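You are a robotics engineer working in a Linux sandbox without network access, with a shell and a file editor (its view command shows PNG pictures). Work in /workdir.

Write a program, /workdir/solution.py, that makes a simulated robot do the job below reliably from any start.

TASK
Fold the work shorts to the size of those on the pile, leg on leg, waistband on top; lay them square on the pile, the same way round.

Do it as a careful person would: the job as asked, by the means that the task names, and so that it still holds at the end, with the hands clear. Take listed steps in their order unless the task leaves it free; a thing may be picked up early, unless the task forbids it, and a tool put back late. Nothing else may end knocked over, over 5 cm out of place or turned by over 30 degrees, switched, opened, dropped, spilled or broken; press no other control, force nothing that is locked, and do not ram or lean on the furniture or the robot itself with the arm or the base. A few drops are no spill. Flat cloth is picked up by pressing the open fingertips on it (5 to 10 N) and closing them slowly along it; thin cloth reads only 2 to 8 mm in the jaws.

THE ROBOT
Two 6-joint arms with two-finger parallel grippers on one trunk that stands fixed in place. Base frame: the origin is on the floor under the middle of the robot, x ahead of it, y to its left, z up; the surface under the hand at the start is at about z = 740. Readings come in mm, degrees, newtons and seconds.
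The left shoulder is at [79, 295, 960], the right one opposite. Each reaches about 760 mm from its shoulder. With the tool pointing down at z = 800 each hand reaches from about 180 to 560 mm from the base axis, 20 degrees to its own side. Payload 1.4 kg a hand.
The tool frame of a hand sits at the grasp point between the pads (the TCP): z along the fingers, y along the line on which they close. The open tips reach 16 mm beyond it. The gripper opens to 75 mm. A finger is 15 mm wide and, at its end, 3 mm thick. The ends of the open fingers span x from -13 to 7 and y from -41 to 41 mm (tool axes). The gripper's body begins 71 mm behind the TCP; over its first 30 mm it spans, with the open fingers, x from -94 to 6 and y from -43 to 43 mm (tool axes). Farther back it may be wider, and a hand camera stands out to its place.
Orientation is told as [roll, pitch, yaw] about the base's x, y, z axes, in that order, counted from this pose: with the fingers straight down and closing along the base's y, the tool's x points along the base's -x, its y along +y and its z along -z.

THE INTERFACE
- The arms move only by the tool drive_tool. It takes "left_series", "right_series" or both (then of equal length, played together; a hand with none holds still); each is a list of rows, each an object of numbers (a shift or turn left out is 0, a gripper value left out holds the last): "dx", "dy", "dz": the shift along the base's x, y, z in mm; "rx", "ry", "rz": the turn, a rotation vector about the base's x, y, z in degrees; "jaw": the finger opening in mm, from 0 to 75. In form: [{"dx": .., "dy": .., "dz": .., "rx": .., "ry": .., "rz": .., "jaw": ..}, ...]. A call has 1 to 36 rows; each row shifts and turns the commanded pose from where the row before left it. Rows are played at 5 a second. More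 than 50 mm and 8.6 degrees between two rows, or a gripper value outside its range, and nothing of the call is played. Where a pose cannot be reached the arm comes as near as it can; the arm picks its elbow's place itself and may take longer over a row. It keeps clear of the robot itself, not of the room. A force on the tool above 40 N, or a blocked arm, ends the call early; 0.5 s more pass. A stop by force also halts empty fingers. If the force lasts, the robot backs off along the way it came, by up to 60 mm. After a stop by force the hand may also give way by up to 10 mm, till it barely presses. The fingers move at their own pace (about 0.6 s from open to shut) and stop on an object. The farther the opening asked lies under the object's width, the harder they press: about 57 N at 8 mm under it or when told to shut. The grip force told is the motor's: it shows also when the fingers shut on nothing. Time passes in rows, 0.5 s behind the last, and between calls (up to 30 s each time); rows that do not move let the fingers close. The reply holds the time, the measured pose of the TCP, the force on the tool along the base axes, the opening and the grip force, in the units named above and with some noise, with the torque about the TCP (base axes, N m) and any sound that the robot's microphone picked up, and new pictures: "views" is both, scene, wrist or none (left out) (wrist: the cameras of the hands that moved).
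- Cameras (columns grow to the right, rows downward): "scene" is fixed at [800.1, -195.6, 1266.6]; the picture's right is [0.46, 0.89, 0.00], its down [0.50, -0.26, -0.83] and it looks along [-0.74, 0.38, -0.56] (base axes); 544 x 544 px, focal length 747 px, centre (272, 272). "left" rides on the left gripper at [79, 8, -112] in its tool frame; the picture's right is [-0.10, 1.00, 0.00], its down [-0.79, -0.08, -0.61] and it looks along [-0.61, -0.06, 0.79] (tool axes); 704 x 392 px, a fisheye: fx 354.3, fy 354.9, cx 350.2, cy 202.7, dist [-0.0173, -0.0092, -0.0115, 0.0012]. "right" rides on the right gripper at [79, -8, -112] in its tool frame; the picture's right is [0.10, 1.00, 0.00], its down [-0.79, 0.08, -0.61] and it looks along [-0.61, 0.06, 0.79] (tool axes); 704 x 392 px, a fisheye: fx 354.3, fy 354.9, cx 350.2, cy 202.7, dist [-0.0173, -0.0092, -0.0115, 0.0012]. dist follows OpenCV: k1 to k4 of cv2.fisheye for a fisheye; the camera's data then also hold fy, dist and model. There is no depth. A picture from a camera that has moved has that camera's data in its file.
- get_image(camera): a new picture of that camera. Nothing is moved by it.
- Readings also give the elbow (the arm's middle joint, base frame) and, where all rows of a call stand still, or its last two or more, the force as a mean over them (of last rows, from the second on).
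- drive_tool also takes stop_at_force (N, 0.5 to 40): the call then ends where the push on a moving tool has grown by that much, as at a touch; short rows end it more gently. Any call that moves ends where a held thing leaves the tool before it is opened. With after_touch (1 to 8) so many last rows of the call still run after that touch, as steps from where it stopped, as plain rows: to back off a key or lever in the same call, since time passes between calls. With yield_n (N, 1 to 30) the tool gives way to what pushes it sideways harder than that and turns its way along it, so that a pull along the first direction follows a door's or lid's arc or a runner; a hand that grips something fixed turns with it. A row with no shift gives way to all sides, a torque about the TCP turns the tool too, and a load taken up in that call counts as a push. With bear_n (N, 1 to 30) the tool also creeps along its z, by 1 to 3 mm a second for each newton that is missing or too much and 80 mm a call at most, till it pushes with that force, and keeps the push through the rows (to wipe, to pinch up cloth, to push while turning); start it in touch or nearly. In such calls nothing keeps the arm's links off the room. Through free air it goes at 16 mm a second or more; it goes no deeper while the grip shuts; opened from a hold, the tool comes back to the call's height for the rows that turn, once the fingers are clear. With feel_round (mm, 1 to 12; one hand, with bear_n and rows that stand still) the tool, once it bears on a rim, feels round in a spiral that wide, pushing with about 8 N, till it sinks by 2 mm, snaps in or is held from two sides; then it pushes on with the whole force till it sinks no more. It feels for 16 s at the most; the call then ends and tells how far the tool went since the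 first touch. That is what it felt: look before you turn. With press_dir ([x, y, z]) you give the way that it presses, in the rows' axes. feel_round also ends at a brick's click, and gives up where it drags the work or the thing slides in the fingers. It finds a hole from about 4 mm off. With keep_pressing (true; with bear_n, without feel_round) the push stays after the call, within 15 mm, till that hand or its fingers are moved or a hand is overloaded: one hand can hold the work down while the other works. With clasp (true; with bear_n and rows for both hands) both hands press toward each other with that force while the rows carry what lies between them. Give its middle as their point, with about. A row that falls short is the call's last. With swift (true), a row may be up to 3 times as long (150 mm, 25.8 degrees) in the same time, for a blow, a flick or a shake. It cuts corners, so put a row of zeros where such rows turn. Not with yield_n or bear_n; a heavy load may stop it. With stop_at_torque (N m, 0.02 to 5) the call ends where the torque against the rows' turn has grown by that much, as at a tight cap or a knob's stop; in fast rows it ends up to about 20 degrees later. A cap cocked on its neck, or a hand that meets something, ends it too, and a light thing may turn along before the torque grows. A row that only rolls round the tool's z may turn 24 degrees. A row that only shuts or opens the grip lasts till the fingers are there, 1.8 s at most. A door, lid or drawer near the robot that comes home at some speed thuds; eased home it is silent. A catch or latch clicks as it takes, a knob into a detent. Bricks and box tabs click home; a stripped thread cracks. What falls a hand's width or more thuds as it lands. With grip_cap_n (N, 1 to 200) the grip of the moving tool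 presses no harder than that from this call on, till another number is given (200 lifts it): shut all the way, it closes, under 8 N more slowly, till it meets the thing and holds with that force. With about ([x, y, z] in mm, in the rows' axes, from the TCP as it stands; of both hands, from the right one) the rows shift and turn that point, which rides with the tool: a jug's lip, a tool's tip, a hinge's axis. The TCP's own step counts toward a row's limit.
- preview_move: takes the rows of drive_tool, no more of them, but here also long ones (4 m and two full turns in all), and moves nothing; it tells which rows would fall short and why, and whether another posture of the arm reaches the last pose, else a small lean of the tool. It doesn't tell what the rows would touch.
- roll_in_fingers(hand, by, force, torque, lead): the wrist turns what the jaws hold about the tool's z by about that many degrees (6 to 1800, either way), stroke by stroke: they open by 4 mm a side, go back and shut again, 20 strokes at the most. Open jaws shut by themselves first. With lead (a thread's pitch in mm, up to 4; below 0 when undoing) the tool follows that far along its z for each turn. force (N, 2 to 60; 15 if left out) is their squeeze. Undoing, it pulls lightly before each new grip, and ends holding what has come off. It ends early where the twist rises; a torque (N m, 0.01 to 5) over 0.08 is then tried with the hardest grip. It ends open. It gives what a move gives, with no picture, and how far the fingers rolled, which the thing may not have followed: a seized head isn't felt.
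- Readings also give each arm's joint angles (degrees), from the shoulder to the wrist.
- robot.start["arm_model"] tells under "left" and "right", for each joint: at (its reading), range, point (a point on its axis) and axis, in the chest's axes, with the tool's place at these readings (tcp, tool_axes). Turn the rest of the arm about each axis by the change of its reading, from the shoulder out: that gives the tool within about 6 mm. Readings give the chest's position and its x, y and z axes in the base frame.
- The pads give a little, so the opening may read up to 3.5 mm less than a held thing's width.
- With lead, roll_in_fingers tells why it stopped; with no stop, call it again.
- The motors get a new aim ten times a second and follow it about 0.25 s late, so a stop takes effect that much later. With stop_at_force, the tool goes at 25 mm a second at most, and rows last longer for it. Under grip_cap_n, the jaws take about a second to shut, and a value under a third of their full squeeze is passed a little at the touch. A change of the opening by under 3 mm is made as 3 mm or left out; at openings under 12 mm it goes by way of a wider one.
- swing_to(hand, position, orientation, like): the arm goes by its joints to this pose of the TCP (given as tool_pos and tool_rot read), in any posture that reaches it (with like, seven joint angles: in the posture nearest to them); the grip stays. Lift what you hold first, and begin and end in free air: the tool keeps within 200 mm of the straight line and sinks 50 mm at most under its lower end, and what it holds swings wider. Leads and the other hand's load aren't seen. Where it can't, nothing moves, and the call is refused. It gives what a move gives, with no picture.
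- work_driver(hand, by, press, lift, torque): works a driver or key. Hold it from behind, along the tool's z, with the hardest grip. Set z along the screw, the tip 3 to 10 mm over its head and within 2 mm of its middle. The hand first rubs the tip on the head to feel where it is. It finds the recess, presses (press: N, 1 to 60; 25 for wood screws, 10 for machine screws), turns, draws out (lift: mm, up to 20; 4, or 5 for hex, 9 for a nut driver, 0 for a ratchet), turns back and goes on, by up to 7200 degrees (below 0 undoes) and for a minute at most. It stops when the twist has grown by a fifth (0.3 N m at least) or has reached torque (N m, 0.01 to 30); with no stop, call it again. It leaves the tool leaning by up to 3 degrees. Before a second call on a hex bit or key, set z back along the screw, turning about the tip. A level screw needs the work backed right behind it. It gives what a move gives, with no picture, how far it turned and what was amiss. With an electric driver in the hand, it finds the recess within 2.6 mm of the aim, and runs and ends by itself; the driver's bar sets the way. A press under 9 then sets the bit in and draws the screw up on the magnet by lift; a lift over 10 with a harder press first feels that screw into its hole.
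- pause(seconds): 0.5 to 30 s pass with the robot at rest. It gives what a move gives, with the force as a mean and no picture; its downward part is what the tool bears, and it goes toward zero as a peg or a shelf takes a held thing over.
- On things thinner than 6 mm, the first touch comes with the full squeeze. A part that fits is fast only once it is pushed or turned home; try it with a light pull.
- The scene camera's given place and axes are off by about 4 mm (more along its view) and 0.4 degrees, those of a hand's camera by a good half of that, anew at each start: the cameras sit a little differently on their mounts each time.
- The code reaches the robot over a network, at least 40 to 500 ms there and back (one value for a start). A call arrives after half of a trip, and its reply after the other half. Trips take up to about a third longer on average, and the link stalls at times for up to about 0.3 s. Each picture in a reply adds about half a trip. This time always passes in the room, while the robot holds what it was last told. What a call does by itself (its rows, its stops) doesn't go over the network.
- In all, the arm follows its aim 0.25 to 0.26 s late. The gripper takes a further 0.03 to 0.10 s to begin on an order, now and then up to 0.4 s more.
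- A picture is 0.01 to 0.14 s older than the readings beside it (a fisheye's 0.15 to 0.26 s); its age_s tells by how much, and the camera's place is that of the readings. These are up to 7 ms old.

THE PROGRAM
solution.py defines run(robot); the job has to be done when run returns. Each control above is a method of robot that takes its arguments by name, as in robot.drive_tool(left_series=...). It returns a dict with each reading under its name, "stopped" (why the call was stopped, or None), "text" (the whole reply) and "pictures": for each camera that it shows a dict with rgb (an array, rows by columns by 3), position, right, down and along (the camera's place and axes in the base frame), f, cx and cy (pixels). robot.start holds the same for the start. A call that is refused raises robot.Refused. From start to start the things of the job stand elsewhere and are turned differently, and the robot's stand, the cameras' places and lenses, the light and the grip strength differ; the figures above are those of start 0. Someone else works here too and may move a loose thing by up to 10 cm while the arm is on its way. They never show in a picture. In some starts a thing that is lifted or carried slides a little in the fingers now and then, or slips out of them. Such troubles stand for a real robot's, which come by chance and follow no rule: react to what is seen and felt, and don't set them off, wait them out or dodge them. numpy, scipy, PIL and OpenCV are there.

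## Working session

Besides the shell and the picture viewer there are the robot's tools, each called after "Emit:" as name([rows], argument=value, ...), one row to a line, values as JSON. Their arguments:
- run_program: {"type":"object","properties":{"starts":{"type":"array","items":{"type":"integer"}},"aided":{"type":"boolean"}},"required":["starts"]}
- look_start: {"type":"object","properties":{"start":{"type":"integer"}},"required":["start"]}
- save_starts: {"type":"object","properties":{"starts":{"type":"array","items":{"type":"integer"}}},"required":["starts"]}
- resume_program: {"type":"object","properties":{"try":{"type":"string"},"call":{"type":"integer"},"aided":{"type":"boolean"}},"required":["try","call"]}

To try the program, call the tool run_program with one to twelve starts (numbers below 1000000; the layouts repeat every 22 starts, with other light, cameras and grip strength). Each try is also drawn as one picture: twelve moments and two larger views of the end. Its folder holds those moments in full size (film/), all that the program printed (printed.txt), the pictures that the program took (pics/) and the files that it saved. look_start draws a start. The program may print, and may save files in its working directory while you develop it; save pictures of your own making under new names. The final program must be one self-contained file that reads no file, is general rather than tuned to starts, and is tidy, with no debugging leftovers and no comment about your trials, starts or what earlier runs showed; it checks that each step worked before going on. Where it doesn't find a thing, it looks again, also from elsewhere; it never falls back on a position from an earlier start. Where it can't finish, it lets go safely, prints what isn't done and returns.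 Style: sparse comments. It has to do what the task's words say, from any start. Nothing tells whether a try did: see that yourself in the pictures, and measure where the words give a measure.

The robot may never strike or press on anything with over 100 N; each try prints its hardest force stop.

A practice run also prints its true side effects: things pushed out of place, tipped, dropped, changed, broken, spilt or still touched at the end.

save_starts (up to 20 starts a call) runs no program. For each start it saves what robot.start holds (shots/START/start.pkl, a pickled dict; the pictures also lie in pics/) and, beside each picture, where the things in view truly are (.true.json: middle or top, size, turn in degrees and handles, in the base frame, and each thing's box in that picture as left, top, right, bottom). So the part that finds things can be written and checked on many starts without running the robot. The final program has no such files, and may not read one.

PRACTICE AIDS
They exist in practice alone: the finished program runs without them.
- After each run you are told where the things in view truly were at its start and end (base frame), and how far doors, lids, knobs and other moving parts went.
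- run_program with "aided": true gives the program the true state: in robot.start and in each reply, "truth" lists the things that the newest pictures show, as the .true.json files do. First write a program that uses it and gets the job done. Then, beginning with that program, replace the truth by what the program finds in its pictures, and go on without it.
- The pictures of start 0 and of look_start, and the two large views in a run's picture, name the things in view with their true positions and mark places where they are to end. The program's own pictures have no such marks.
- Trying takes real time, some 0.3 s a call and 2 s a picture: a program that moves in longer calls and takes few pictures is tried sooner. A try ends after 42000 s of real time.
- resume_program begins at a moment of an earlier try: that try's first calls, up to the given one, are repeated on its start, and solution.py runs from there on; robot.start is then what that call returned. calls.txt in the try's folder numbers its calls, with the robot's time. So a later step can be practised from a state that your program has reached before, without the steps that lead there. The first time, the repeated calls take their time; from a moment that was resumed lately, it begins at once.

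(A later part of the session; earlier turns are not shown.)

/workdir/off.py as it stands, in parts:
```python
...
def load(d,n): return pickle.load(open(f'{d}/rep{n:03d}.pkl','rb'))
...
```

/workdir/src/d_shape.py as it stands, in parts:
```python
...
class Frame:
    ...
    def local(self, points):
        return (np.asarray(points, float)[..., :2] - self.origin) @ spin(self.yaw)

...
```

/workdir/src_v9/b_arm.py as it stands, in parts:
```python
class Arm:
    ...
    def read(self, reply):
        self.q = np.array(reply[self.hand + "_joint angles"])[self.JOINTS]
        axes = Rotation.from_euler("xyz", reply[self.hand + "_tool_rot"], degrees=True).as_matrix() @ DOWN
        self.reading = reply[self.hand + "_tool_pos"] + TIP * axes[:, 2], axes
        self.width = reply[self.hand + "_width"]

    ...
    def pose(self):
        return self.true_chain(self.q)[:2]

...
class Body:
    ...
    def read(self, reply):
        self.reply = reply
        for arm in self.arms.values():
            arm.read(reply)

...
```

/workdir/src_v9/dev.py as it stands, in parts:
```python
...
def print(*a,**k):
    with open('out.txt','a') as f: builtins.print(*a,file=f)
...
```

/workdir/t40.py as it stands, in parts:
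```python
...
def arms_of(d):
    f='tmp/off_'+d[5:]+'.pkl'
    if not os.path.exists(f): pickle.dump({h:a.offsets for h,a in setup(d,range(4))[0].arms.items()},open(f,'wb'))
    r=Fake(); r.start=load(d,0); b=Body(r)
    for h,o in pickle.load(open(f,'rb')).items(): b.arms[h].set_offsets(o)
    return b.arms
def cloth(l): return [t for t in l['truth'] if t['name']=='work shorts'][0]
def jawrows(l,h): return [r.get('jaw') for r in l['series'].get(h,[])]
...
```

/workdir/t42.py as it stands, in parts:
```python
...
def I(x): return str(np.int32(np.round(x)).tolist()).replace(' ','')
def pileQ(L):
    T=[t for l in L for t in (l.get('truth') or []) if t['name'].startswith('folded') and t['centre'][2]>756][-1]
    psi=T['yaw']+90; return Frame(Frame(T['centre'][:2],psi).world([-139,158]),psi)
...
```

Emit:
run_program(starts=[308,309,310,311,312,313,314,315,316,317,318,319])

```text
start 308: the program ran to its end; ended at 189 s after 67 calls; force stops 0; side effects: none; picture: runs/041_start308/film.png
truly, at the start (base frame, mm): work shorts middle [428.0, 80.0, 743.0], its own corners (two of the hem, then the upper outer ends) [[190.0, 397.0, 747.0], [190.0, -237.0, 746.0], [670.0, -118.0, 747.0], [669.0, 275.0, 751.0]], the middle of its top edge [670.0, 80.0, 742.0], 100% lying open; folded work shorts middle [331.0, -448.0, 764.0], turned -99.0 degrees; folded work shorts middle [337.0, -443.0, 748.0], turned -102.0 degrees
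truly, at the end (base frame, mm): work shorts middle [313.0, -439.0, 781.0], its own corners (two of the hem, then the upper outer ends) [[354.0, -622.0, 787.0], [347.0, -624.0, 763.0], [446.0, -515.0, 793.0], [456.0, -508.0, 777.0]], the middle of its top edge [476.0, -324.0, 783.0], 30% lying open; folded work shorts middle [331.0, -448.0, 764.0], turned -99.0 degrees; folded work shorts middle [337.0, -443.0, 748.0], turned -102.0 degrees
The shorts are folded and lie on the pile.

start 309: the program ran to its end; ended at 238 s after 82 calls; force stops 0; side effects: none; picture: runs/041_start309/film.png
truly, at the start (base frame, mm): work shorts middle [478.0, -70.0, 743.0], its own corners (two of the hem, then the upper outer ends) [[240.0, 247.0, 747.0], [240.0, -387.0, 746.0], [720.0, -268.0, 747.0], [719.0, 125.0, 751.0]], the middle of its top edge [720.0, -70.0, 742.0], 100% lying open
truly, at the end (base frame, mm): work shorts middle [451.0, -586.0, 782.0], its own corners (two of the hem, then the upper outer ends) [[554.0, -748.0, 772.0], [532.0, -748.0, 765.0], [606.0, -613.0, 791.0], [611.0, -591.0, 776.0]], the middle of its top edge [571.0, -429.0, 797.0], 32% lying open
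The shorts are folded and lie on the pile.

start 310: the program ran to its end; ended at 218 s after 68 calls; force stops 0; side effects: none; picture: runs/041_start310/film.png
truly, at the start (base frame, mm): work shorts middle [428.0, -20.0, 743.0], its own corners (two of the hem, then the upper outer ends) [[190.0, 297.0, 747.0], [190.0, -337.0, 746.0], [670.0, -218.0, 747.0], [669.0, 175.0, 751.0]], the middle of its top edge [670.0, -20.0, 742.0], 100% lying open; folded work shorts middle [338.0, -514.0, 764.0], turned -86.0 degrees; folded work shorts middle [343.0, -507.0, 748.0], turned -88.0 degrees
truly, at the end (base frame, mm): work shorts middle [318.0, -510.0, 782.0], its own corners (two of the hem, then the upper outer ends) [[437.0, -673.0, 761.0], [406.0, -675.0, 768.0], [462.0, -531.0, 787.0], [451.0, -552.0, 779.0]], the middle of its top edge [430.0, -367.0, 773.0], 30% lying open; folded work shorts middle [337.0, -514.0, 764.0], turned -86.0 degrees; folded work shorts middle [343.0, -507.0, 748.0], turned -88.0 degrees
The shorts are folded and lie on the pile.

start 311: the program ran to its end; ended at 191 s after 68 calls; force stops 0; side effects: none; picture: runs/041_start311/film.png
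truly, at the start (base frame, mm): work shorts middle [428.0, -20.0, 743.0], its own corners (two of the hem, then the upper outer ends) [[190.0, 297.0, 747.0], [190.0, -337.0, 746.0], [670.0, -218.0, 747.0], [669.0, 175.0, 751.0]], the middle of its top edge [670.0, -20.0, 742.0], 100% lying open
truly, at the end (base frame, mm): work shorts middle [433.0, -518.0, 781.0], its own corners (two of the hem, then the upper outer ends) [[508.0, -701.0, 773.0], [491.0, -694.0, 772.0], [571.0, -582.0, 793.0], [573.0, -581.0, 777.0]], the middle of its top edge [585.0, -397.0, 780.0], 30% lying open; folded work shorts middle [446.0, -542.0, 764.0], turned -95.0 degrees; folded work shorts middle [452.0, -537.0, 748.0], turned -98.0 degrees
The shorts are folded and lie on the pile.

start 312: the program ran to its end; ended at 197 s after 69 calls; force stops 0; side effects: none; picture: runs/041_start312/film.png
truly, at the start (base frame, mm): work shorts middle [428.0, -20.0, 743.0], its own corners (two of the hem, then the upper outer ends) [[190.0, 297.0, 747.0], [190.0, -337.0, 746.0], [670.0, -218.0, 747.0], [669.0, 175.0, 751.0]], the middle of its top edge [670.0, -20.0, 742.0], 100% lying open; folded work shorts middle [412.0, -527.0, 764.0], turned -80.0 degrees; folded work shorts middle [416.0, -520.0, 748.0], turned -82.0 degrees
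truly, at the end (base frame, mm): work shorts middle [405.0, -527.0, 782.0], its own corners (two of the hem, then the upper outer ends) [[503.0, -700.0, 757.0], [483.0, -693.0, 744.0], [551.0, -555.0, 792.0], [548.0, -552.0, 775.0]], the middle of its top edge [521.0, -374.0, 778.0], 30% lying open; folded work shorts middle [411.0, -527.0, 764.0], turned -80.0 degrees; folded work shorts middle [416.0, -520.0, 748.0], turned -82.0 degrees
The shorts are folded and lie on the pile.

start 313: the program ran to its end; ended at 190 s after 70 calls; force stops 0; side effects: none; picture: runs/041_start313/film.png
truly, at the start (base frame, mm): work shorts middle [428.0, -20.0, 743.0], its own corners (two of the hem, then the upper outer ends) [[190.0, 297.0, 747.0], [190.0, -337.0, 746.0], [670.0, -218.0, 747.0], [669.0, 175.0, 751.0]], the middle of its top edge [670.0, -20.0, 742.0], 100% lying open; folded work shorts middle [372.0, -531.0, 764.0], turned -76.0 degrees; folded work shorts middle [376.0, -524.0, 748.0], turned -78.0 degrees
truly, at the end (base frame, mm): work shorts middle [376.0, -526.0, 781.0], its own corners (two of the hem, then the upper outer ends) [[518.0, -674.0, 742.0], [493.0, -685.0, 741.0], [495.0, -551.0, 798.0], [481.0, -561.0, 782.0]], the middle of its top edge [460.0, -381.0, 774.0], 31% lying open; folded work shorts middle [372.0, -532.0, 764.0], turned -76.0 degrees; folded work shorts middle [376.0, -524.0, 748.0], turned -78.0 degrees
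The shorts are folded and lie on the pile.

start 314: the program ran to its end; ended at 192 s after 67 calls; force stops 0; side effects: none; picture: runs/041_start314/film.png
truly, at the start (base frame, mm): work shorts middle [428.0, 80.0, 743.0], its own corners (two of the hem, then the upper outer ends) [[190.0, 397.0, 747.0], [190.0, -237.0, 746.0], [670.0, -118.0, 747.0], [669.0, 275.0, 751.0]], the middle of its top edge [670.0, 80.0, 742.0], 100% lying open; folded work shorts middle [320.0, -429.0, 764.0], turned -90.0 degrees; folded work shorts middle [326.0, -423.0, 748.0], turned -93.0 degrees
truly, at the end (base frame, mm): work shorts middle [304.0, -413.0, 781.0], its own corners (two of the hem, then the upper outer ends) [[392.0, -578.0, 776.0], [367.0, -574.0, 773.0], [454.0, -460.0, 797.0], [452.0, -459.0, 777.0]], the middle of its top edge [444.0, -278.0, 779.0], 31% lying open; folded work shorts middle [320.0, -429.0, 764.0], turned -90.0 degrees; folded work shorts middle [326.0, -423.0, 748.0], turned -93.0 degrees
The shorts are folded and lie on the pile.

start 315: the program ran to its end; ended at 211 s after 68 calls; force stops 0; side effects: none; picture: runs/041_start315/film.png
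truly, at the start (base frame, mm): work shorts middle [428.0, -20.0, 743.0], its own corners (two of the hem, then the upper outer ends) [[190.0, 297.0, 747.0], [190.0, -337.0, 746.0], [670.0, -218.0, 747.0], [669.0, 175.0, 751.0]], the middle of its top edge [670.0, -20.0, 742.0], 100% lying open; folded work shorts middle [433.0, -532.0, 764.0], turned -96.0 degrees; folded work shorts middle [439.0, -527.0, 748.0], turned -98.0 degrees
truly, at the end (base frame, mm): work shorts middle [420.0, -516.0, 781.0], its own corners (two of the hem, then the upper outer ends) [[496.0, -688.0, 778.0], [477.0, -694.0, 773.0], [556.0, -593.0, 792.0], [560.0, -579.0, 777.0]], the middle of its top edge [576.0, -402.0, 789.0], 31% lying open; folded work shorts middle [433.0, -532.0, 764.0], turned -96.0 degrees; folded work shorts middle [439.0, -527.0, 748.0], turned -98.0 degrees
The shorts are folded and lie on the pile.

start 316: the program ran to its end; ended at 200 s after 68 calls; force stops 0; side effects: none; picture: runs/041_start316/film.png
truly, at the start (base frame, mm): work shorts middle [428.0, -20.0, 743.0], its own corners (two of the hem, then the upper outer ends) [[190.0, 297.0, 747.0], [190.0, -337.0, 746.0], [670.0, -218.0, 747.0], [669.0, 175.0, 751.0]], the middle of its top edge [670.0, -20.0, 742.0], 100% lying open; folded work shorts middle [372.0, -511.0, 764.0], turned -86.0 degrees; folded work shorts middle [378.0, -504.0, 748.0], turned -89.0 degrees
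truly, at the end (base frame, mm): work shorts middle [361.0, -499.0, 781.0], its own corners (two of the hem, then the upper outer ends) [[462.0, -638.0, 772.0], [444.0, -667.0, 772.0], [509.0, -562.0, 792.0], [498.0, -556.0, 774.0]], the middle of its top edge [511.0, -383.0, 783.0], 31% lying open; folded work shorts middle [372.0, -511.0, 764.0], turned -86.0 degrees; folded work shorts middle [378.0, -505.0, 748.0], turned -89.0 degrees
The shorts are folded and lie on the pile.

start 317: the program ran to its end; ended at 229 s after 83 calls; force stops 0; side effects: none; picture: runs/041_start317/film.png
truly, at the start (base frame, mm): work shorts middle [478.0, -70.0, 743.0], its own corners (two of the hem, then the upper outer ends) [[240.0, 247.0, 747.0], [240.0, -387.0, 746.0], [720.0, -268.0, 747.0], [719.0, 125.0, 751.0]], the middle of its top edge [720.0, -70.0, 742.0], 100% lying open
truly, at the end (base frame, mm): work shorts middle [428.0, -582.0, 782.0], its own corners (two of the hem, then the upper outer ends) [[505.0, -759.0, 771.0], [486.0, -759.0, 773.0], [572.0, -631.0, 793.0], [574.0, -625.0, 776.0]], the middle of its top edge [564.0, -444.0, 782.0], 31% lying open
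The shorts are folded and lie on the pile.

start 318: the program ran to its end; ended at 207 s after 67 calls; force stops 0; side effects: none; picture: runs/041_start318/film.png
truly, at the start (base frame, mm): work shorts middle [428.0, -20.0, 743.0], its own corners (two of the hem, then the upper outer ends) [[190.0, 297.0, 747.0], [190.0, -337.0, 746.0], [670.0, -218.0, 747.0], [669.0, 175.0, 751.0]], the middle of its top edge [670.0, -20.0, 742.0], 100% lying open
truly, at the end (base frame, mm): work shorts middle [410.0, -519.0, 782.0], its own corners (two of the hem, then the upper outer ends) [[480.0, -701.0, 776.0], [459.0, -708.0, 772.0], [543.0, -594.0, 788.0], [544.0, -576.0, 774.0]], the middle of its top edge [562.0, -400.0, 787.0], 31% lying open; folded work shorts middle [422.0, -550.0, 764.0], turned -102.0 degrees; folded work shorts middle [429.0, -545.0, 748.0], turned -105.0 degrees
The shorts are folded and lie on the pile.

start 319: the program ran to its end; ended at 241 s after 84 calls; force stops 0; side effects: none; picture: runs/041_start319/film.png
truly, at the start (base frame, mm): work shorts middle [428.0, -70.0, 743.0], its own corners (two of the hem, then the upper outer ends) [[190.0, 247.0, 747.0], [190.0, -387.0, 746.0], [670.0, -268.0, 747.0], [669.0, 125.0, 751.0]], the middle of its top edge [670.0, -70.0, 742.0], 100% lying open; folded work shorts middle [457.0, -582.0, 764.0], turned -79.0 degrees; folded work shorts middle [462.0, -575.0, 748.0], turned -82.0 degrees
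truly, at the end (base frame, mm): work shorts middle [434.0, -568.0, 782.0], its own corners (two of the hem, then the upper outer ends) [[567.0, -697.0, 788.0], [544.0, -709.0, 773.0], [588.0, -599.0, 794.0], [577.0, -594.0, 776.0]], the middle of its top edge [549.0, -412.0, 780.0], 30% lying open
The shorts are folded and lie on the pile.
```

```bash
cd /workdir && cp solution.py solution_041.py && cp -r src src_v10 && ls runs/041_start308 runs/041_start308/film runs/041_start308/pics | head -90; cat > relv.py <<'E'
import numpy as np,sys,re
PILES={1:(464,-594,-81),10:(422,-550,-102),17:(410,-508,-93),20:(405,-562,-92),3:(446,-542,-95),4:(412,-527,-80),14:(426,-531,-88),0:(331,-448,-99),2:(338,-514,-86),5:(372,-531,-76),6:(320,-429,-90),7:(433,-532,-96),8:(372,-511,-86),9:(437,-601,-93),11:(457,-582,-79),12:(361,-455,-94),13:(429,-529,-85),15:(315,-536,-96),16:(318,-520,-86),18:(374,-576,-91),19:(350,-551,-106),21:(396,-558,-82)}
def loc(k,p):
    x,y,a=PILES[k%22]; a=np.radians(a+90); R=np.array([[np.cos(a),-np.sin(a)],[np.sin(a),np.cos(a)]])
    return (np.array(p)[...,:2]-[x,y])@R-[-139,158]
if __name__=='__main__':
  for l in sys.stdin:
    v=[float(x) for x in re.findall(r'-?\d+\.?\d*',l)]
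    if not v: continue
    k=int(v[0]); p=np.reshape(v[1:],(-1,3)); print(k,k%22,np.c_[loc(k,p),p[:,2]].round().astype(int).tolist())
E
python3 relv.py <<'E'
308 [[354.0, -622.0, 787.0], [347.0, -624.0, 763.0], [446.0, -515.0, 793.0], [456.0, -508.0, 777.0]] [476.0, -324.0, 783.0]
309 [[554.0, -748.0, 772.0], [532.0, -748.0, 765.0], [606.0, -613.0, 791.0], [611.0, -591.0, 776.0]] [571.0, -429.0, 797.0]
310 [[437.0, -673.0, 761.0], [406.0, -675.0, 768.0], [462.0, -531.0, 787.0], [451.0, -552.0, 779.0]] [430.0, -367.0, 773.0]
311 [[508.0, -701.0, 773.0], [491.0, -694.0, 772.0], [571.0, -582.0, 793.0], [573.0, -581.0, 777.0]] [585.0, -397.0, 780.0]
312 [[503.0, -700.0, 757.0], [483.0, -693.0, 744.0], [551.0, -555.0, 792.0], [548.0, -552.0, 775.0]] [521.0, -374.0, 778.0]
313 [[518.0, -674.0, 742.0], [493.0, -685.0, 741.0], [495.0, -551.0, 798.0], [481.0, -561.0, 782.0]] [460.0, -381.0, 774.0]
314 [[392.0, -578.0, 776.0], [367.0, -574.0, 773.0], [454.0, -460.0, 797.0], [452.0, -459.0, 777.0]] [444.0, -278.0, 779.0]
315 [[496.0, -688.0, 778.0], [477.0, -694.0, 773.0], [556.0, -593.0, 792.0], [560.0, -579.0, 777.0]] [576.0, -402.0, 789.0]
316 [[462.0, -638.0, 772.0], [444.0, -667.0, 772.0], [509.0, -562.0, 792.0], [498.0, -556.0, 774.0]] [511.0, -383.0, 783.0]
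317 [[505.0, -759.0, 771.0], [486.0, -759.0, 773.0], [572.0, -631.0, 793.0], [574.0, -625.0, 776.0]] [564.0, -444.0, 782.0]
318 [[480.0, -701.0, 776.0], [459.0, -708.0, 772.0], [543.0, -594.0, 788.0], [544.0, -576.0, 774.0]] [562.0, -400.0, 787.0]
319 [[567.0, -697.0, 788.0], [544.0, -709.0, 773.0], [588.0, -599.0, 794.0], [577.0, -594.0, 776.0]] [549.0, -412.0, 780.0]
E
```

```text
runs/041_start308:
calls.txt
film
film.png
pics
printed.txt
solution.py

runs/041_start308/film:
00_0s.png
01_22s.png
02_35s.png
03_49s.png
04_61s.png
05_79s.png
06_91s.png
07_107s.png
08_124s.png
09_151s.png
10_180s.png
11_189s.png

runs/041_start308/pics:
000_left.json
000_left.png
000_right.json
000_right.png
000_scene.json
000_scene.png
001_left.json
001_left.png
001_right.json
001_right.png
002_left.json
002_left.png
002_right.json
002_right.png
002_scene.json
002_scene.png
003_left.json
003_left.png
003_right.json
003_right.png
007_right.json
007_right.png
007_scene.json
007_scene.png
021_left.json
021_left.png
021_right.json
021_right.png
021_scene.json
021_scene.png
022_left.json
022_left.png
022_right.json
022_right.png
022_scene.json
022_scene.png
025_right.json
025_right.png
025_scene.json
025_scene.png
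052_left.json
052_left.png
052_right.json
052_right.png
052_scene.json
052_scene.png
053_left.json
053_left.png
053_right.json
053_right.png
053_scene.json
053_scene.png
054_right.json
054_right.png
054_scene.json
054_scene.png
055_right.json
055_right.png
055_scene.json
055_scene.png
057_left.json
057_left.png
057_right.json
057_right.png
057_scene.json
057_scene.png
065_left.json
308 0 [[189, -326, 787], [182, -329, 763], [263, -206, 793], [272, -198, 777], [263, -13, 783]]
309 1 [[204, -324, 772], [182, -321, 765], [276, -199, 791], [285, -178, 776], [270, -12, 797]]
310 2 [[227, -324, 761], [196, -323, 768], [262, -184, 787], [249, -204, 779], [241, -18, 773]]
311 3 [[215, -311, 773], [197, -305, 772], [267, -187, 793], [269, -186, 777], [265, -1, 780]]
312 4 [[199, -344, 757], [180, -334, 744], [271, -210, 792], [269, -206, 775], [273, -26, 778]]
313 5 [[246, -332, 742], [219, -337, 741], [254, -207, 798], [238, -213, 782], [261, -34, 774]]
314 6 [[211, -307, 776], [186, -303, 773], [273, -189, 797], [271, -188, 777], [263, -7, 779]]
315 7 [[218, -307, 778], [200, -315, 773], [268, -206, 792], [270, -191, 777], [268, -14, 789]]
316 8 [[220, -291, 772], [200, -319, 772], [272, -218, 792], [262, -212, 774], [287, -40, 783]]
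317 9 [[215, -312, 771], [196, -313, 773], [275, -181, 793], [277, -175, 776], [258, 5, 782]]
318 10 [[227, -294, 776], [208, -305, 772], [267, -176, 788], [264, -158, 774], [245, 18, 787]]
319 11 [[225, -292, 788], [200, -299, 773], [264, -200, 794], [255, -193, 776], [262, -9, 780]]
```

View /workdir/runs/041_start313/film.png

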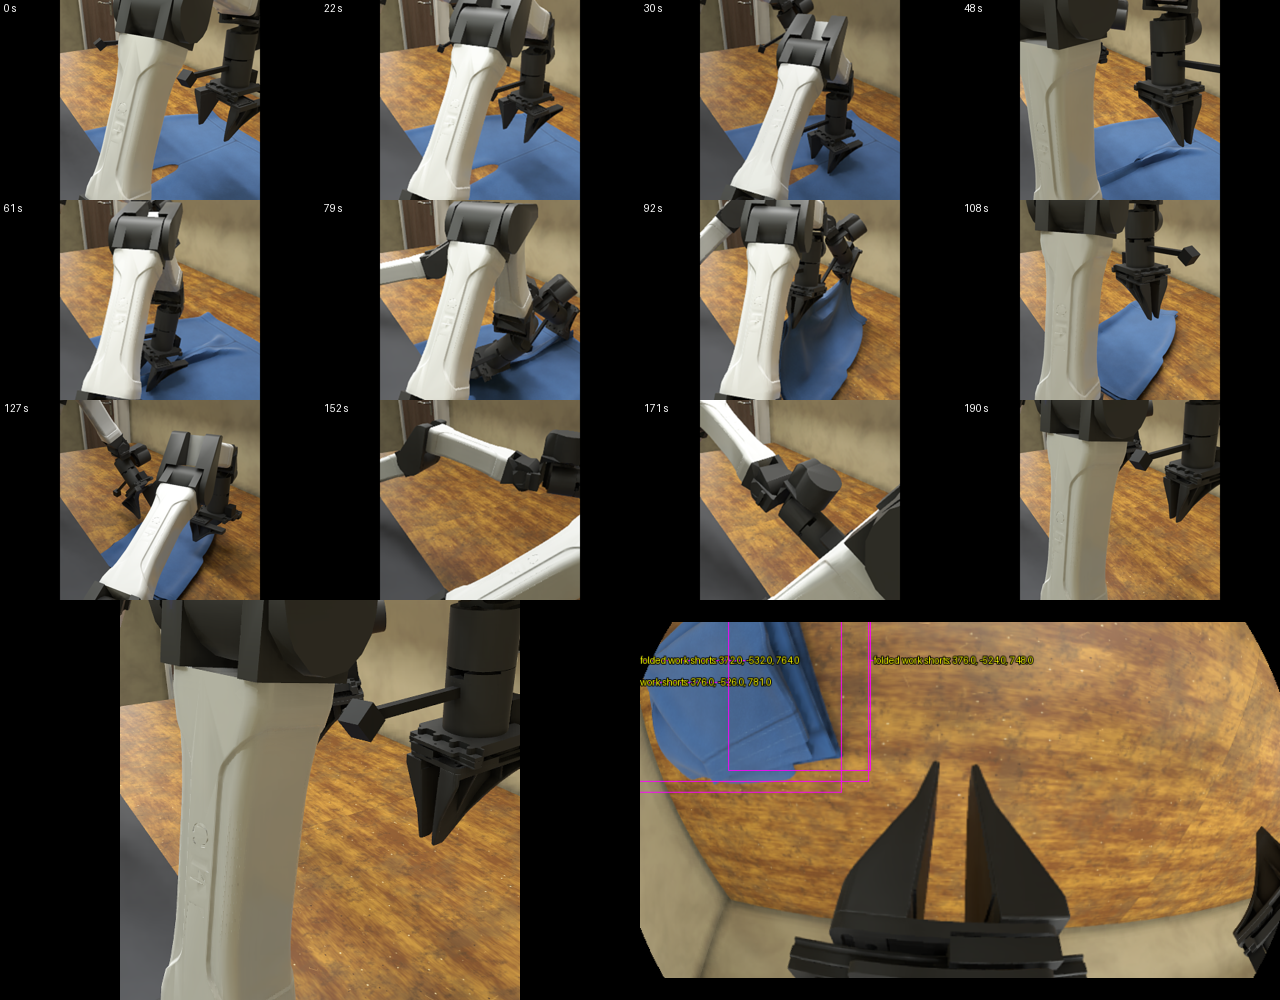

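```bash
cd /workdir && cat t52.py; python3 t42.py runs/029_* runs/035_* runs/040_* 2>&1 | sort -k3,3n
```

```text
exec(open('t47.py').read().split("def res(x)")[0])
D=[d for d in D if d[0] not in('260','209','202','191','155','165','185')]
def H(P): return heading(P[2:4]-P[:2])
for name,cols in(('actual',slice(0,2)),('planned',slice(6,8))):
    f=least_squares(lambda x:np.r_[[cart(x[1],P[:,cols],x[0])+x[2]-H(P[-1]) for _,P,g,s in D],(x[0]-200)/15],[200,55,-9]); print(name,f.x,f.fun.std())
f=least_squares(lambda x:np.r_[[cart(H(P[0])+x[1],P[:,:2],x[0])+x[2]-H(P[-1]) for _,P,g,s in D],(x[0]-200)/15],[200,9,-9]); print('own',f.x,f.fun.std())
for (n,P,g,s),r in zip(D,f.fun): print(n,int(n)%22,'slew',round(s),'draw',I(P[0,:2]-P[-1,:2]),'h0',round(H(P[0]),1),'h1',round(H(P[-1]),1),'res',round(r,1),[round(H(p)) for p in P],'dist',round(np.linalg.norm(P[0,2:4]-P[0,:2])),round(np.linalg.norm(P[-1,2:4]-P[-1,:2])))
029 198 0 grip s210 n[245,33]w[266,-145]h[-200,-284] | L[79,5,803]R[125,-197,802] 13d n[234,10]w[231,-163]h[147,-270] | L[83,7,797]R[69,-198,799] -4d n[220,28]w[234,-148]h[167,-264] | R[27,-249] n[270,-21]w[270,-200]h[194,-312]
035 286 0 grip s204 n[244,40]w[259,-141]h[-207,-285] | L[84,-3,806]R[131,-197,800] 14d n[220,35]w[220,-141]h[162,-255] | L[88,-1,802]R[68,-198,799] -6d n[210,52]w[226,-129]h[184,-245] | R[30,-250] n[260,-7]w[265,-190]h[213,-303]
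029 199 1 grip s205 n[256,33]w[262,-148]h[-206,-280] | L[162,105,801]R[255,-76,806] 27d n[210,47]w[226,-133]h[161,-273] | L[154,99,799]R[142,-95,799] -4d n[205,68]w[224,-113]h[166,-250] | R[30,-249] n[276,-12]w[271,-193]h[200,-320]
029 200 2 grip s209 n[250,29]w[264,-147]h[-206,-290] | L[96,18,800]R[122,-187,801] 7d n[234,12]w[231,-162]h[170,-264] | L[91,16,798]R[82,-184,798] -3d n[222,32]w[230,-144]h[182,-254] | R[31,-247] n[260,-7]w[270,-187]h[218,-298]
035 288 2 grip s207 n[243,24]w[252,-151]h[-175,-287] | L[99,18,798]R[125,-184,798] 7d n[237,5]w[220,-162]h[175,-260] | L[94,17,797]R[85,-181,796] -3d n[223,24]w[223,-146]h[187,-246] | R[37,-245] n[272,-21]w[265,-195]h[227,-292]
035 289 3 grip s208 n[250,33]w[258,-149]h[-207,-286] | L[106,15,805]R[241,-128,800] 43d n[206,47]w[224,-138]h[156,-258] | L[97,10,800]R[82,-184,798] -5d n[207,56]w[217,-127]h[182,-237] | R[34,-251] n[250,0]w[260,-185]h[215,-297]
029 202 4 grip s198 n[246,31]w[250,-144]h[-157,-287] | L[87,3,803]R[141,-190,804] 16d n[224,27]w[214,-142]h[153,-255] | L[84,1,801]R[75,-191,801] -3d n[208,55]w[222,-112]h[173,-229] | R[31,-242] n[251,11]w[254,-165]h[202,-279]
035 290 4 grip s204 n[225,33]w[240,-149]h[-183,-279] | L[92,2,801]R[140,-196,800] 14d n[211,38]w[225,-135]h[151,-264] | L[79,-2,805]R[71,-197,796] -2d n[206,49]w[232,-124]h[168,-252] | R[29,-249] n[251,-1]w[265,-181]h[196,-307]
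029 203 5 grip s205 n[253,34]w[264,-145]h[-200,-291] | L[89,-1,806]R[104,-202,802] 4d n[210,53]w[227,-117]h[165,-253] | L[76,-1,803]R[72,-199,799] -1d n[217,54]w[237,-119]h[172,-256] | R[30,-258] n[262,-2]w[268,-183]h[195,-315]
035 292 6 grip s209 n[241,50]w[262,-135]h[-200,-288] | L[100,18,816]R[87,-180,804] -4d n[221,41]w[230,-144]h[168,-265] | L[96,18,813]R[87,-180,804] -3d n[223,38]w[230,-146]h[167,-267] | R[30,-254] n[261,-13]w[269,-200]h[202,-321]
029 205 7 grip s211 n[227,44]w[246,-138]h[-171,-291] | L[87,6,804]R[227,-149,797] 42d n[231,31]w[239,-144]h[151,-281] | L[89,5,802]R[77,-196,795] -4d n[220,50]w[232,-126]h[167,-260] | R[36,-253] n[264,1]w[276,-176]h[203,-313]
029 206 8 grip s205 n[248,42]w[267,-140]h[-202,-288] | L[93,9,799]R[137,-190,801] 13d n[226,39]w[233,-141]h[139,-272] | L[90,7,798]R[74,-192,799] -5d n[213,55]w[230,-122]h[156,-262] | R[32,-241] n[262,15]w[274,-169]h[189,-305]
035 295 9 grip s207 n[249,44]w[260,-141]h[-207,-285] | L[150,118,796]R[295,-27,801] 45d n[211,51]w[234,-126]h[166,-266] | L[151,117,795]R[138,-78,795] -4d n[197,78]w[231,-96]h[175,-234] | R[33,-250] n[249,24]w[274,-153]h[218,-285]
029 208 10 grip s207 n[255,29]w[264,-149]h[-202,-288] | L[106,25,799]R[256,-105,804] 49d n[229,37]w[242,-144]h[167,-266] | L[99,19,799]R[83,-180,798] -5d n[223,46]w[232,-132]h[174,-247] | R[30,-245] n[270,1]w[277,-181]h[206,-295]
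040 296 10 grip s208 n[249,33]w[261,-148]h[-207,-288] | L[116,32,793]R[265,-97,797] 49d n[222,50]w[241,-127]h[172,-261] | L[111,26,793]R[92,-173,797] -5d n[216,59]w[233,-117]h[176,-242] | R[31,-249] n[266,10]w[277,-169]h[211,-294]
029 209 11 grip s208 n[259,28]w[259,-140]h[-205,-273] | L[153,82,803]R[229,-105,797] 22d n[231,30]w[235,-136]h[155,-258] | L[143,81,795]R[128,-118,799] -4d n[228,41]w[232,-127]h[165,-240] | R[32,-246] n[291,-32]w[273,-199]h[195,-301]
040 297 11 grip s205 n[248,41]w[266,-145]h[-202,-289] | L[148,80,796]R[226,-108,799] 23d n[217,41]w[234,-141]h[151,-281] | L[138,74,801]R[125,-121,796] -4d n[217,53]w[229,-130]h[165,-261] | R[30,-248] n[281,-24]w[272,-208]h[186,-329]
035 276 12 grip s197 n[229,51]w[257,-130]h[-158,-181] | L[91,-2,804]R[139,-195,800] 14d n[212,57]w[242,-119]h[110,-186] | L[95,-1,801]R[79,-197,798] -4d n[205,61]w[235,-110]h[102,-180] | R[39,-247] n[259,10]w[281,-165]h[145,-226]
040 298 12 grip s210 n[245,49]w[270,-132]h[-192,-297] | L[92,1,804]R[141,-200,797] 14d n[232,48]w[251,-119]h[135,-275] | L[93,1,800]R[79,-203,796] -4d n[221,62]w[243,-108]h[144,-269] | R[36,-253] n[275,1]w[291,-166]h[179,-321]
040 320 12 grip s210 n[250,44]w[270,-134]h[-192,-284] | L[89,0,799]R[140,-202,793] 14d n[229,49]w[243,-126]h[120,-279] | L[92,0,796]R[76,-205,792] -5d n[219,59]w[234,-116]h[122,-268] | R[31,-255] n[277,2]w[277,-175]h[153,-322]
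029 211 13 grip s213 n[247,40]w[264,-148]h[-203,-290] | L[84,4,800]R[182,-183,797] 27d n[238,29]w[241,-155]h[166,-273] | L[82,2,801]R[72,-201,796] -3d n[233,44]w[238,-139]h[175,-259] | R[27,-249] n[276,-6]w[274,-189]h[202,-306]
040 299 13 grip s206 n[246,37]w[260,-144]h[-206,-287] | L[98,3,803]R[184,-179,798] 25d n[236,25]w[230,-156]h[158,-277] | L[91,0,803]R[76,-196,800] -4d n[233,32]w[225,-147]h[166,-268] | R[33,-244] n[281,-20]w[269,-198]h[200,-318]
035 278 14 grip s208 n[249,23]w[240,-125]h[-198,-283] | L[90,8,801]R[186,-175,797] 28d n[228,16]w[220,-153]h[171,-254] | L[82,3,801]R[70,-197,797] -4d n[218,32]w[221,-134]h[182,-238] | R[29,-248] n[255,-8]w[255,-178]h[216,-281]
040 300 14 grip s210 n[250,27]w[259,-151]h[-204,-292] | L[98,7,802]R[201,-173,798] 30d n[228,17]w[230,-164]h[165,-271] | L[92,4,799]R[78,-198,798] -4d n[219,34]w[226,-147]h[176,-254] | R[34,-251] n[271,-21]w[269,-203]h[212,-308]
029 213 15 grip s210 n[229,32]w[242,-150]h[-186,-277] | L[91,10,801]R[172,-186,802] 22d n[239,18]w[228,-159]h[160,-263] | L[85,3,803]R[68,-199,798] -5d n[226,38]w[229,-139]h[180,-246] | R[26,-249] n[275,-16]w[264,-194]h[205,-299]
040 301 15 grip s211 n[255,27]w[265,-153]h[-205,-281] | L[100,6,808]R[176,-187,803] 21d n[240,21]w[236,-160]h[150,-266] | L[92,1,803]R[72,-201,800] -6d n[225,38]w[233,-143]h[172,-253] | R[30,-252] n[283,-25]w[275,-206]h[200,-312]
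035 280 16 grip s206 n[244,42]w[263,-144]h[-202,-294] | L[113,38,805]R[126,-167,804] 4d n[219,38]w[228,-148]h[161,-267] | L[111,39,795]R[102,-163,801] -2d n[211,50]w[225,-134]h[176,-257] | R[35,-249] n[252,11]w[270,-174]h[217,-300]
040 302 16 grip s204 n[245,38]w[262,-143]h[-202,-283] | L[121,34,804]R[139,-168,800] 5d n[230,34]w[232,-147]h[146,-272] | L[116,37,790]R[108,-163,798] -2d n[222,47]w[228,-133]h[162,-261] | R[37,-245] n[270,7]w[277,-173]h[208,-301]
029 215 17 grip s204 n[251,39]w[265,-148]h[-207,-284] | L[95,7,797]R[185,-175,802] 26d n[228,37]w[238,-151]h[156,-263] | L[91,2,802]R[69,-195,799] -6d n[217,58]w[229,-129]h[177,-243] | R[25,-246] n[268,-11]w[267,-197]h[198,-306]
035 281 17 grip s205 n[253,31]w[263,-146]h[-208,-281] | L[92,1,802]R[190,-174,803] 29d n[232,29]w[234,-150]h[138,-266] | L[91,-2,803]R[70,-199,801] -6d n[214,50]w[230,-126]h[167,-251] | R[29,-253] n[271,-13]w[267,-194]h[194,-314]
040 303 17 grip s202 n[247,36]w[263,-142]h[-206,-284] | L[95,4,799]R[196,-169,800] 30d n[229,37]w[239,-142]h[151,-286] | L[94,1,797]R[75,-191,795] -6d n[209,63]w[230,-111]h[167,-254] | R[28,-246] n[270,0]w[271,-180]h[192,-316]
035 283 19 grip s202 n[227,28]w[236,-152]h[-179,-285] | L[93,7,796]R[237,-138,805] 45d n[231,18]w[230,-157]h[148,-286] | L[92,1,800]R[73,-196,798] -5d n[216,35]w[224,-138]h[170,-262] | R[36,-251] n[274,-24]w[268,-199]h[203,-320]
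040 305 19 grip s205 n[247,35]w[264,-145]h[-205,-287] | L[92,5,802]R[235,-138,801] 45d n[217,47]w[241,-135]h[163,-268] | L[93,3,801]R[69,-193,795] -7d n[206,66]w[232,-114]h[177,-243] | R[30,-245] n[259,11]w[275,-173]h[206,-302]
035 284 20 grip s206 n[246,36]w[262,-143]h[-207,-281] | L[123,44,802]R[232,-125,798] 33d n[224,34]w[232,-144]h[148,-271] | L[113,38,795]R[98,-157,798] -4d n[220,39]w[221,-135]h[172,-252] | R[34,-248] n[261,-10]w[263,-187]h[201,-306]
040 306 20 grip s212 n[230,30]w[242,-151]h[-188,-290] | L[96,10,801]R[211,-158,800] 35d n[210,46]w[237,-132]h[162,-269] | L[82,2,803]R[72,-199,797] -3d n[216,45]w[235,-128]h[171,-263] | R[28,-252] n[265,-10]w[272,-189]h[197,-322]
040 307 21 grip s205 n[251,34]w[263,-145]h[-200,-293] | L[112,23,814]R[175,-171,806] 18d n[213,34]w[231,-147]h[159,-280] | L[104,22,801]R[90,-175,802] -4d n[213,47]w[223,-130]h[170,-264] | R[28,-247] n[270,-17]w[266,-199]h[192,-325]
```

```bash
cd /workdir && python3 t52.py runs/029_* runs/035_* runs/040_* 2>&1; ls runs | cut -d_ -f1 | uniq -c | tr '\n' ';'
```

```text
actual [201.3  46.7  -2. ] 2.174519408027902
planned [211.2  47.9  -2.9] 2.354272463752364
own [213.    8.3  -6.2] 1.4708235345327045
198 0 slew 12 draw [41,49] h0 42.9 h1 43.2 res 1.4 [43, 43, 43, 43, 43] dist 322 333
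199 1 slew 29 draw [112,153] h0 48.4 h1 44.2 res 2.4 [48, 54, 56, 49, 43, 44, 44] dist 333 343
200 2 slew 9 draw [52,61] h0 43.9 h1 46.3 res -1.2 [44, 46, 46, 46, 46] dist 321 332
203 5 slew 7 draw [40,58] h0 47.3 h1 47.9 res 1.8 [47, 46, 46, 47, 45, 45, 48] dist 335 347
205 7 slew 42 draw [41,55] h0 45.3 h1 48.0 res -0.8 [45, 48, 48, 48, 48] dist 333 342
206 8 slew 14 draw [41,47] h0 45.4 h1 48.0 res -1.7 [45, 46, 47, 48, 48] dist 332 344
208 10 slew 52 draw [54,63] h0 43.3 h1 45.6 res -1.0 [43, 46, 45, 46, 46] dist 331 343
211 13 slew 26 draw [44,46] h0 43.5 h1 44.2 res -0.1 [44, 45, 44, 45, 44, 44] dist 341 348
213 15 slew 24 draw [42,49] h0 42.2 h1 43.1 res 0.8 [42, 43, 42, 43, 43] dist 331 341
215 17 slew 28 draw [44,50] h0 43.5 h1 44.0 res 0.8 [43, 45, 45, 44, 43, 44, 44] dist 336 338
276 12 slew 15 draw [40,50] h0 47.0 h1 49.5 res -1.5 [47, 48, 49, 49, 49] dist 329 338
278 14 slew 29 draw [40,49] h0 43.4 h1 46.7 res -1.5 [43, 46, 46, 47, 47] dist 320 329
280 16 slew 5 draw [67,86] h0 47.6 h1 50.1 res -2.0 [48, 49, 49, 50, 50] dist 329 339
281 17 slew 30 draw [41,53] h0 43.2 h1 44.7 res 0.8 [43, 45, 45, 44, 44, 45] dist 328 341
283 19 slew 47 draw [38,53] h0 41.8 h1 43.6 res 1.3 [42, 43, 43, 43, 44] dist 318 330
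284 20 slew 35 draw [65,89] h0 43.1 h1 46.5 res -0.2 [43, 45, 46, 47, 45, 46] dist 323 330
286 0 slew 14 draw [37,49] h0 44.4 h1 46.4 res 0.0 [44, 46, 46, 46, 46] dist 328 335
288 2 slew 9 draw [48,63] h0 42.3 h1 43.6 res 1.3 [42, 44, 43, 44, 44] dist 315 325
289 3 slew 45 draw [48,66] h0 45.8 h1 49.4 res -1.8 [46, 49, 49, 49, 49] dist 324 331
290 4 slew 17 draw [41,50] h0 47.1 h1 48.1 res -0.1 [47, 49, 49, 48, 47, 48] dist 320 335
292 6 slew -2 draw [57,73] h0 44.1 h1 46.1 res -0.1 [44, 46, 46, 46, 46] dist 325 334
295 9 slew 44 draw [105,170] h0 50.8 h1 51.6 res -3.4 [51, 59, 63, 57, 52, 52] dist 338 349
296 10 slew 52 draw [60,74] h0 44.9 h1 47.8 res -1.6 [45, 47, 47, 48, 48, 48] dist 337 350
297 11 slew 25 draw [95,127] h0 45.3 h1 41.7 res 3.7 [45, 49, 52, 46, 42, 41, 42] dist 331 338
298 12 slew 15 draw [42,49] h0 46.6 h1 46.6 res 0.5 [47, 48, 47, 47, 47, 47] dist 347 348
299 13 slew 26 draw [43,48] h0 40.1 h1 42.2 res -0.3 [40, 42, 42, 43, 42] dist 326 334
300 14 slew 31 draw [44,50] h0 43.3 h1 44.0 res 0.5 [43, 45, 44, 45, 44, 44] dist 323 331
301 15 slew 24 draw [42,50] h0 41.2 h1 41.8 res 1.6 [41, 42, 41, 42, 42] dist 330 340
302 16 slew 7 draw [71,81] h0 45.9 h1 47.3 res -1.6 [46, 46, 47, 48, 47] dist 332 344
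303 17 slew 30 draw [47,52] h0 45.2 h1 45.5 res 0.3 [45, 46, 46, 46, 45, 45] dist 331 345
305 19 slew 46 draw [39,50] h0 45.0 h1 48.2 res -1.4 [45, 48, 48, 48, 48] dist 332 344
306 20 slew 37 draw [43,51] h0 45.7 h1 45.5 res 1.1 [46, 47, 46, 46, 46, 46] dist 327 341
307 21 slew 20 draw [62,71] h0 44.9 h1 43.4 res 2.0 [45, 46, 45, 44, 43, 43] dist 324 334
320 12 slew 15 draw [44,49] h0 45.3 h1 46.1 res -0.2 [45, 46, 46, 47, 46, 46] dist 344 356
      1 003;      1 004;      2 005;      4 006;      4 007;      2 008;      6 009;      4 010;      6 011;      6 012;      6 013;      1 014;      1 015;      1 016;      1 017;      1 018;     12 019;     12 020;     12 021;     12 022;      1 023;      1 024;      1 025;      1 026;      1 027;     12 028;     12 029;     12 030;      1 031;      1 032;      1 033;      1 034;     12 035;     12 036;     12 037;     12 038;     12 039;     12 040;     12 041;
```

```bash
cd /workdir && cat t47.py off.py | cut -c1-220; cat > t59.py <<'E'
exec(open('t42.py').read().split("if __name__=='__main__':\n for")[0])
R=[]
for d in sys.argv[1:]:
    L=pickle.load(open(d+'/log.pkl','rb')); A=arms_of(d)
    ks=[i for i,l in enumerate(L) if jawrows(l,'left')==[20,35]]
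    if not ks or d[14:] in('276','209','202'): continue
    k=ks[0]; e=[i for i,l in enumerate(L) if jawrows(l,'right')==[20,35]][0]; Q=pileQ(L)
    def st(l):
        A['right'].read(l); t=cloth(l); c=np.array(t['own_corners']+[t['neck']]); return Q.local(A['right'].pose()[0]),np.c_[Q.local(c),c[:,2]]
    h0,c0=st(L[k+1]); h1,_=st(L[e-1]); _,c1=st(L[e+1])
    print(d[14:],int(d[14:])%22,'hand',I(h0),I(h1-h0),'neck',I(c0[4]),I(c1[4]-c0[4]),'hem',I(c0[:2].mean(0)),I((c1-c0)[:2].mean(0)),'end neck',I(c1[4]),'hem',I(c1[:2,1]))
    R.append(np.r_[h1-h0,c0[4,:2],c1[4,:2],c0[:2,1].min(),c1[:2,1].min()])
R=np.array(R); R=R[R[:,1]>-100]
print('end neck',R[:,5].mean(),R[:,5].std(),'hem',R[:,7].mean(),R[:,7].std(),'width',(R[:,5]-R[:,7]).mean(),(R[:,5]-R[:,7]).std())
X=np.c_[R[:,:2],R[:,3],np.ones(len(R))]
for n,y in (('neck',R[:,5]),('hem',R[:,7])):
    w=np.linalg.lstsq(X,y,rcond=None)[0]; print(n,w.round(2).tolist(),(X@w-y).std())
E
python3 t59.py runs/029_* runs/035_* runs/040_*
```

```text
exec(open('t42.py').read().split("if __name__=='__main__':\n for")[0])
import re
D=[]
for n,d in enumerate(sys.argv[1:]):
    L=pickle.load(open(d+'/log.pkl','rb')); A=arms_of(d)
    ks=[i for i,l in enumerate(L) if jawrows(l,'left')==[20,35]]
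    if not ks: continue
    k=ks[0]; e=[i for i,l in enumerate(L) if jawrows(l,'right')==[20,35]][0]; Q=pileQ(L); P=[]
    if e-k<4 or d[-3:] in('111','115'): continue
    for i in range(k+1,e):
        l=L[i]; a=A['right']; a.read(l); t=cloth(l); P.append(np.r_[Q.local(a.pose()[0]),Q.local(t['neck']),Q.local(np.array(t['own_corners'])[:2].mean(0)),Q.local(a.true_chain(l['st']['right'][0])[0])])
    l=L[k-1]; g={h:Q.local(A[h].true_chain(l['st'][h][0])[0]) for h in HANDS}; l=L[k-2]; g0={h:Q.local(A[h].true_chain(l['st'][h][0])[0]) for h in HANDS}
    D.append((d[14:],np.array(P),g,heading(g0['left']-g0['right'])-90))
def cart(h,path,T):
    tail=path[0]+spin(h)@[T,0]
    for a,b in zip(path,path[1:]):
        for p in np.linspace(a,b,8)[1:]: tail=p+(tail-p)*T/np.linalg.norm(tail-p)
    return heading(tail-path[-1])
def res(x): return np.array([cart(heading(P[0,2:4]-P[0,:2])+x[1],P[:,:2],x[0])+x[2]-heading(P[-1,2:4]-P[-1,:2]) for _,P,g,s in D])
f=least_squares(res,[220,0,0]); print(f.x,f.fun,f.fun.std())
def res2(x): return np.array([cart(x[1]+x[3]*(heading(g['left']-g['right'])-90),P[:,6:8],x[0])+x[2]-heading(P[-1,2:4]-P[-1,:2]) for _,P,g,s in D])
f=least_squares(lambda x:np.r_[res2(x),(x[0]-225)/10,x[2]/2],[220,46,0,0]); print(f.x,f.fun,f.fun.std())
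for n,P,g,s in D: print(n,round(s),I(P[-1,:2]-P[-1,6:8]),'head',round(heading(P[-1,2:4]-P[-1,:2]),1),round(heading(P[-1,4:6]-P[-1,:2]),1))
for d in sys.argv[1:]:
    m=re.findall(r'PILE \[ *(\S+) +(\S+) *\] (\S+) L (\d+)',open(d+'/out.txt').read())
    if m:
        x,y,a,l=map(float,m[-1]); F=Frame(Frame([x,y],a).world([-l/2,158]),a); Q=pileQ(pickle.load(open(d+'/log.pkl','rb'))); print(d[14:],Q.local(F.world([[30,-262],[270,0]])).ravel(),round(a-Q.yaw,1))
import pickle,glob,sys,time,os
exec(''.join(open(f).read() for f in sorted(glob.glob('src/[a-d]_*.py'))))
np.set_printoptions(precision=1,suppress=True,linewidth=200)
class Fake: pass
def load(d,n): return pickle.load(open(f'{d}/rep{n:03d}.pkl','rb'))
def setup(d,ns):
    r=Fake(); r.start=load(d,0); b=Body(r); e=Eyes(b); shots=[]
    for n in ns: shots+=get(e,d,n)
    e.calibrate(shots); return b,e,shots
def get(e,d,n):
    r=load(d,n)
    for a in e.body.arms.values(): a.read(r)
    return e.shots(r)
def px(P): return np.int32(np.round(np.stack([(GRID[0,-1,1]-np.array(P)[...,1])/CELL,(GRID[-1,0,0]-np.array(P)[...,0])/CELL],-1)))
def cal(d):
    r=Fake(); r.start=load(d,0); b=Body(r); e=Eyes(b)
    b.arms,e.anchors,e.rest,S=pickle.load(open('tmp/cal_'+d[5:]+'.pkl','rb')); return b,e,S
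def reps(d): return sorted(int(f[-7:-4]) for f in glob.glob(d+'/rep*.pkl'))
def pile_truth(d,n):
    T=[t for t in load(d,n)['truth'] if t['name'].startswith('folded') and t['centre'][2]>756][0]
    psi=T['yaw']+90; return Frame(Frame(T['centre'][:2],psi).world([-139,158.5]),psi)
198 0 hand [69,-200] [-41,-49] neck [304,19,744] [-34,-40,30] hem [231,-268,776] [-38,-43,1] end neck [270,-21,774] hem [-317,-306]
199 1 hand [142,-96] [-112,-153] neck [363,153,746] [-88,-164,34] hem [304,-161,749] [-104,-159,23] end neck [276,-12,780] hem [-316,-324]
200 2 hand [83,-186] [-52,-61] neck [314,37,742] [-54,-44,34] hem [261,-245,758] [-43,-53,8] end neck [260,-7,776] hem [-283,-313]
203 5 hand [70,-200] [-40,-58] neck [297,46,741] [-35,-48,39] hem [242,-261,770] [-46,-54,0] end neck [262,-2,780] hem [-308,-321]
205 7 hand [77,-197] [-41,-55] neck [311,39,747] [-47,-38,37] hem [239,-266,772] [-37,-47,0] end neck [264,1,784] hem [-308,-318]
206 8 hand [74,-193] [-41,-47] neck [306,43,744] [-44,-28,37] hem [223,-267,771] [-34,-38,2] end neck [262,15,781] hem [-298,-312]
208 10 hand [83,-182] [-54,-63] neck [324,45,741] [-54,-44,34] hem [252,-241,765] [-46,-54,2] end neck [270,1,775] hem [-296,-294]
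211 13 hand [71,-203] [-44,-46] neck [318,32,749] [-43,-38,37] hem [243,-266,770] [-41,-40,2] end neck [276,-6,786] hem [-300,-312]
213 15 hand [68,-200] [-42,-49] neck [313,22,744] [-38,-38,32] hem [243,-257,776] [-38,-42,3] end neck [275,-16,776] hem [-294,-303]
215 17 hand [70,-196] [-44,-50] neck [313,35,756] [-45,-47,37] hem [241,-260,770] [-43,-47,2] end neck [268,-11,793] hem [-296,-317]
278 14 hand [69,-199] [-40,-49] neck [301,21,750] [-46,-29,25] hem [249,-247,774] [-33,-34,3] end neck [255,-8,775] hem [-268,-294]
280 16 hand [102,-163] [-67,-86] neck [324,80,746] [-72,-69,36] hem [275,-226,767] [-58,-74,7] end neck [252,11,782] hem [-294,-306]
281 17 hand [70,-200] [-41,-53] neck [310,25,744] [-39,-38,31] hem [230,-269,772] [-36,-44,2] end neck [271,-13,775] hem [-305,-322]
283 19 hand [73,-198] [-38,-53] neck [310,14,743] [-36,-37,31] hem [237,-277,774] [-34,-44,2] end neck [274,-24,774] hem [-319,-322]
284 20 hand [99,-159] [-65,-89] neck [334,61,743] [-74,-71,34] hem [266,-226,776] [-65,-80,2] end neck [261,-10,777] hem [-311,-301]
286 0 hand [67,-201] [-37,-49] neck [302,29,754] [-42,-36,23] hem [245,-263,772] [-33,-40,3] end neck [260,-7,777] hem [-288,-319]
288 2 hand [85,-182] [-48,-63] neck [319,30,741] [-47,-51,32] hem [270,-236,763] [-43,-56,8] end neck [272,-21,773] hem [-279,-306]
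289 3 hand [82,-185] [-48,-66] neck [308,46,745] [-58,-46,39] hem [259,-242,778] [-44,-56,0] end neck [250,0,784] hem [-290,-305]
290 4 hand [70,-199] [-41,-50] neck [288,35,742] [-37,-36,31] hem [235,-262,776] [-39,-45,1] end neck [251,-1,773] hem [-296,-318]
292 6 hand [87,-181] [-57,-73] neck [320,45,743] [-59,-58,38] hem [250,-256,766] [-48,-65,5] end neck [261,-13,781] hem [-322,-320]
295 9 hand [138,-80] [-105,-170] neck [352,182,763] [-103,-158,22] hem [310,-129,758] [-91,-156,15] end neck [249,24,785] hem [-278,-291]
296 10 hand [91,-175] [-60,-74] neck [330,64,744] [-64,-54,37] hem [263,-232,767] [-52,-62,3] end neck [266,10,781] hem [-294,-294]
297 11 hand [125,-122] [-95,-127] neck [358,113,753] [-77,-137,31] hem [285,-198,775] [-99,-131,0] end neck [281,-24,784] hem [-337,-321]
298 12 hand [78,-204] [-42,-49] neck [317,48,758] [-42,-47,41] hem [218,-278,776] [-38,-43,-2] end neck [275,1,799] hem [-320,-322]
299 13 hand [76,-197] [-43,-48] neck [326,13,753] [-45,-33,34] hem [237,-280,774] [-36,-37,2] end neck [281,-20,787] hem [-313,-323]
300 14 hand [77,-201] [-44,-50] neck [312,21,751] [-41,-42,29] hem [249,-262,758] [-37,-45,5] end neck [271,-21,780] hem [-297,-318]
301 15 hand [72,-203] [-42,-50] neck [320,15,743] [-37,-40,35] hem [239,-269,771] [-38,-44,4] end neck [283,-25,778] hem [-317,-308]
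302 16 hand [108,-164] [-71,-81] neck [340,75,742] [-70,-67,33] hem [268,-231,764] [-60,-70,8] end neck [270,7,775] hem [-309,-293]
303 17 hand [75,-194] [-47,-52] neck [308,41,741] [-39,-41,36] hem [235,-270,778] [-43,-46,0] end neck [270,0,777] hem [-317,-316]
305 19 hand [69,-195] [-39,-50] neck [304,40,744] [-45,-29,37] hem [239,-261,771] [-33,-40,0] end neck [259,11,781] hem [-295,-308]
306 20 hand [71,-201] [-43,-51] neck [299,33,741] [-35,-42,36] hem [238,-270,766] [-42,-51,-1] end neck [265,-10,777] hem [-320,-324]
307 21 hand [90,-176] [-62,-71] neck [320,53,745] [-50,-70,37] hem [255,-253,761] [-63,-72,2] end neck [270,-17,782] hem [-320,-330]
320 12 hand [75,-206] [-44,-49] neck [317,39,742] [-40,-37,35] hem [192,-277,776] [-38,-45,-4] end neck [277,2,777] hem [-319,-325]
end neck -6.47168715255467 11.008600753269839 hem -314.01743616921135 9.089697295639457 width 307.5457490166566 11.480352357872347
neck [0.59, 0.48, 1.02, 9.93] 4.6879866296248025
hem [0.01, -0.16, 0.05, -324.9] 8.713732647558512
```

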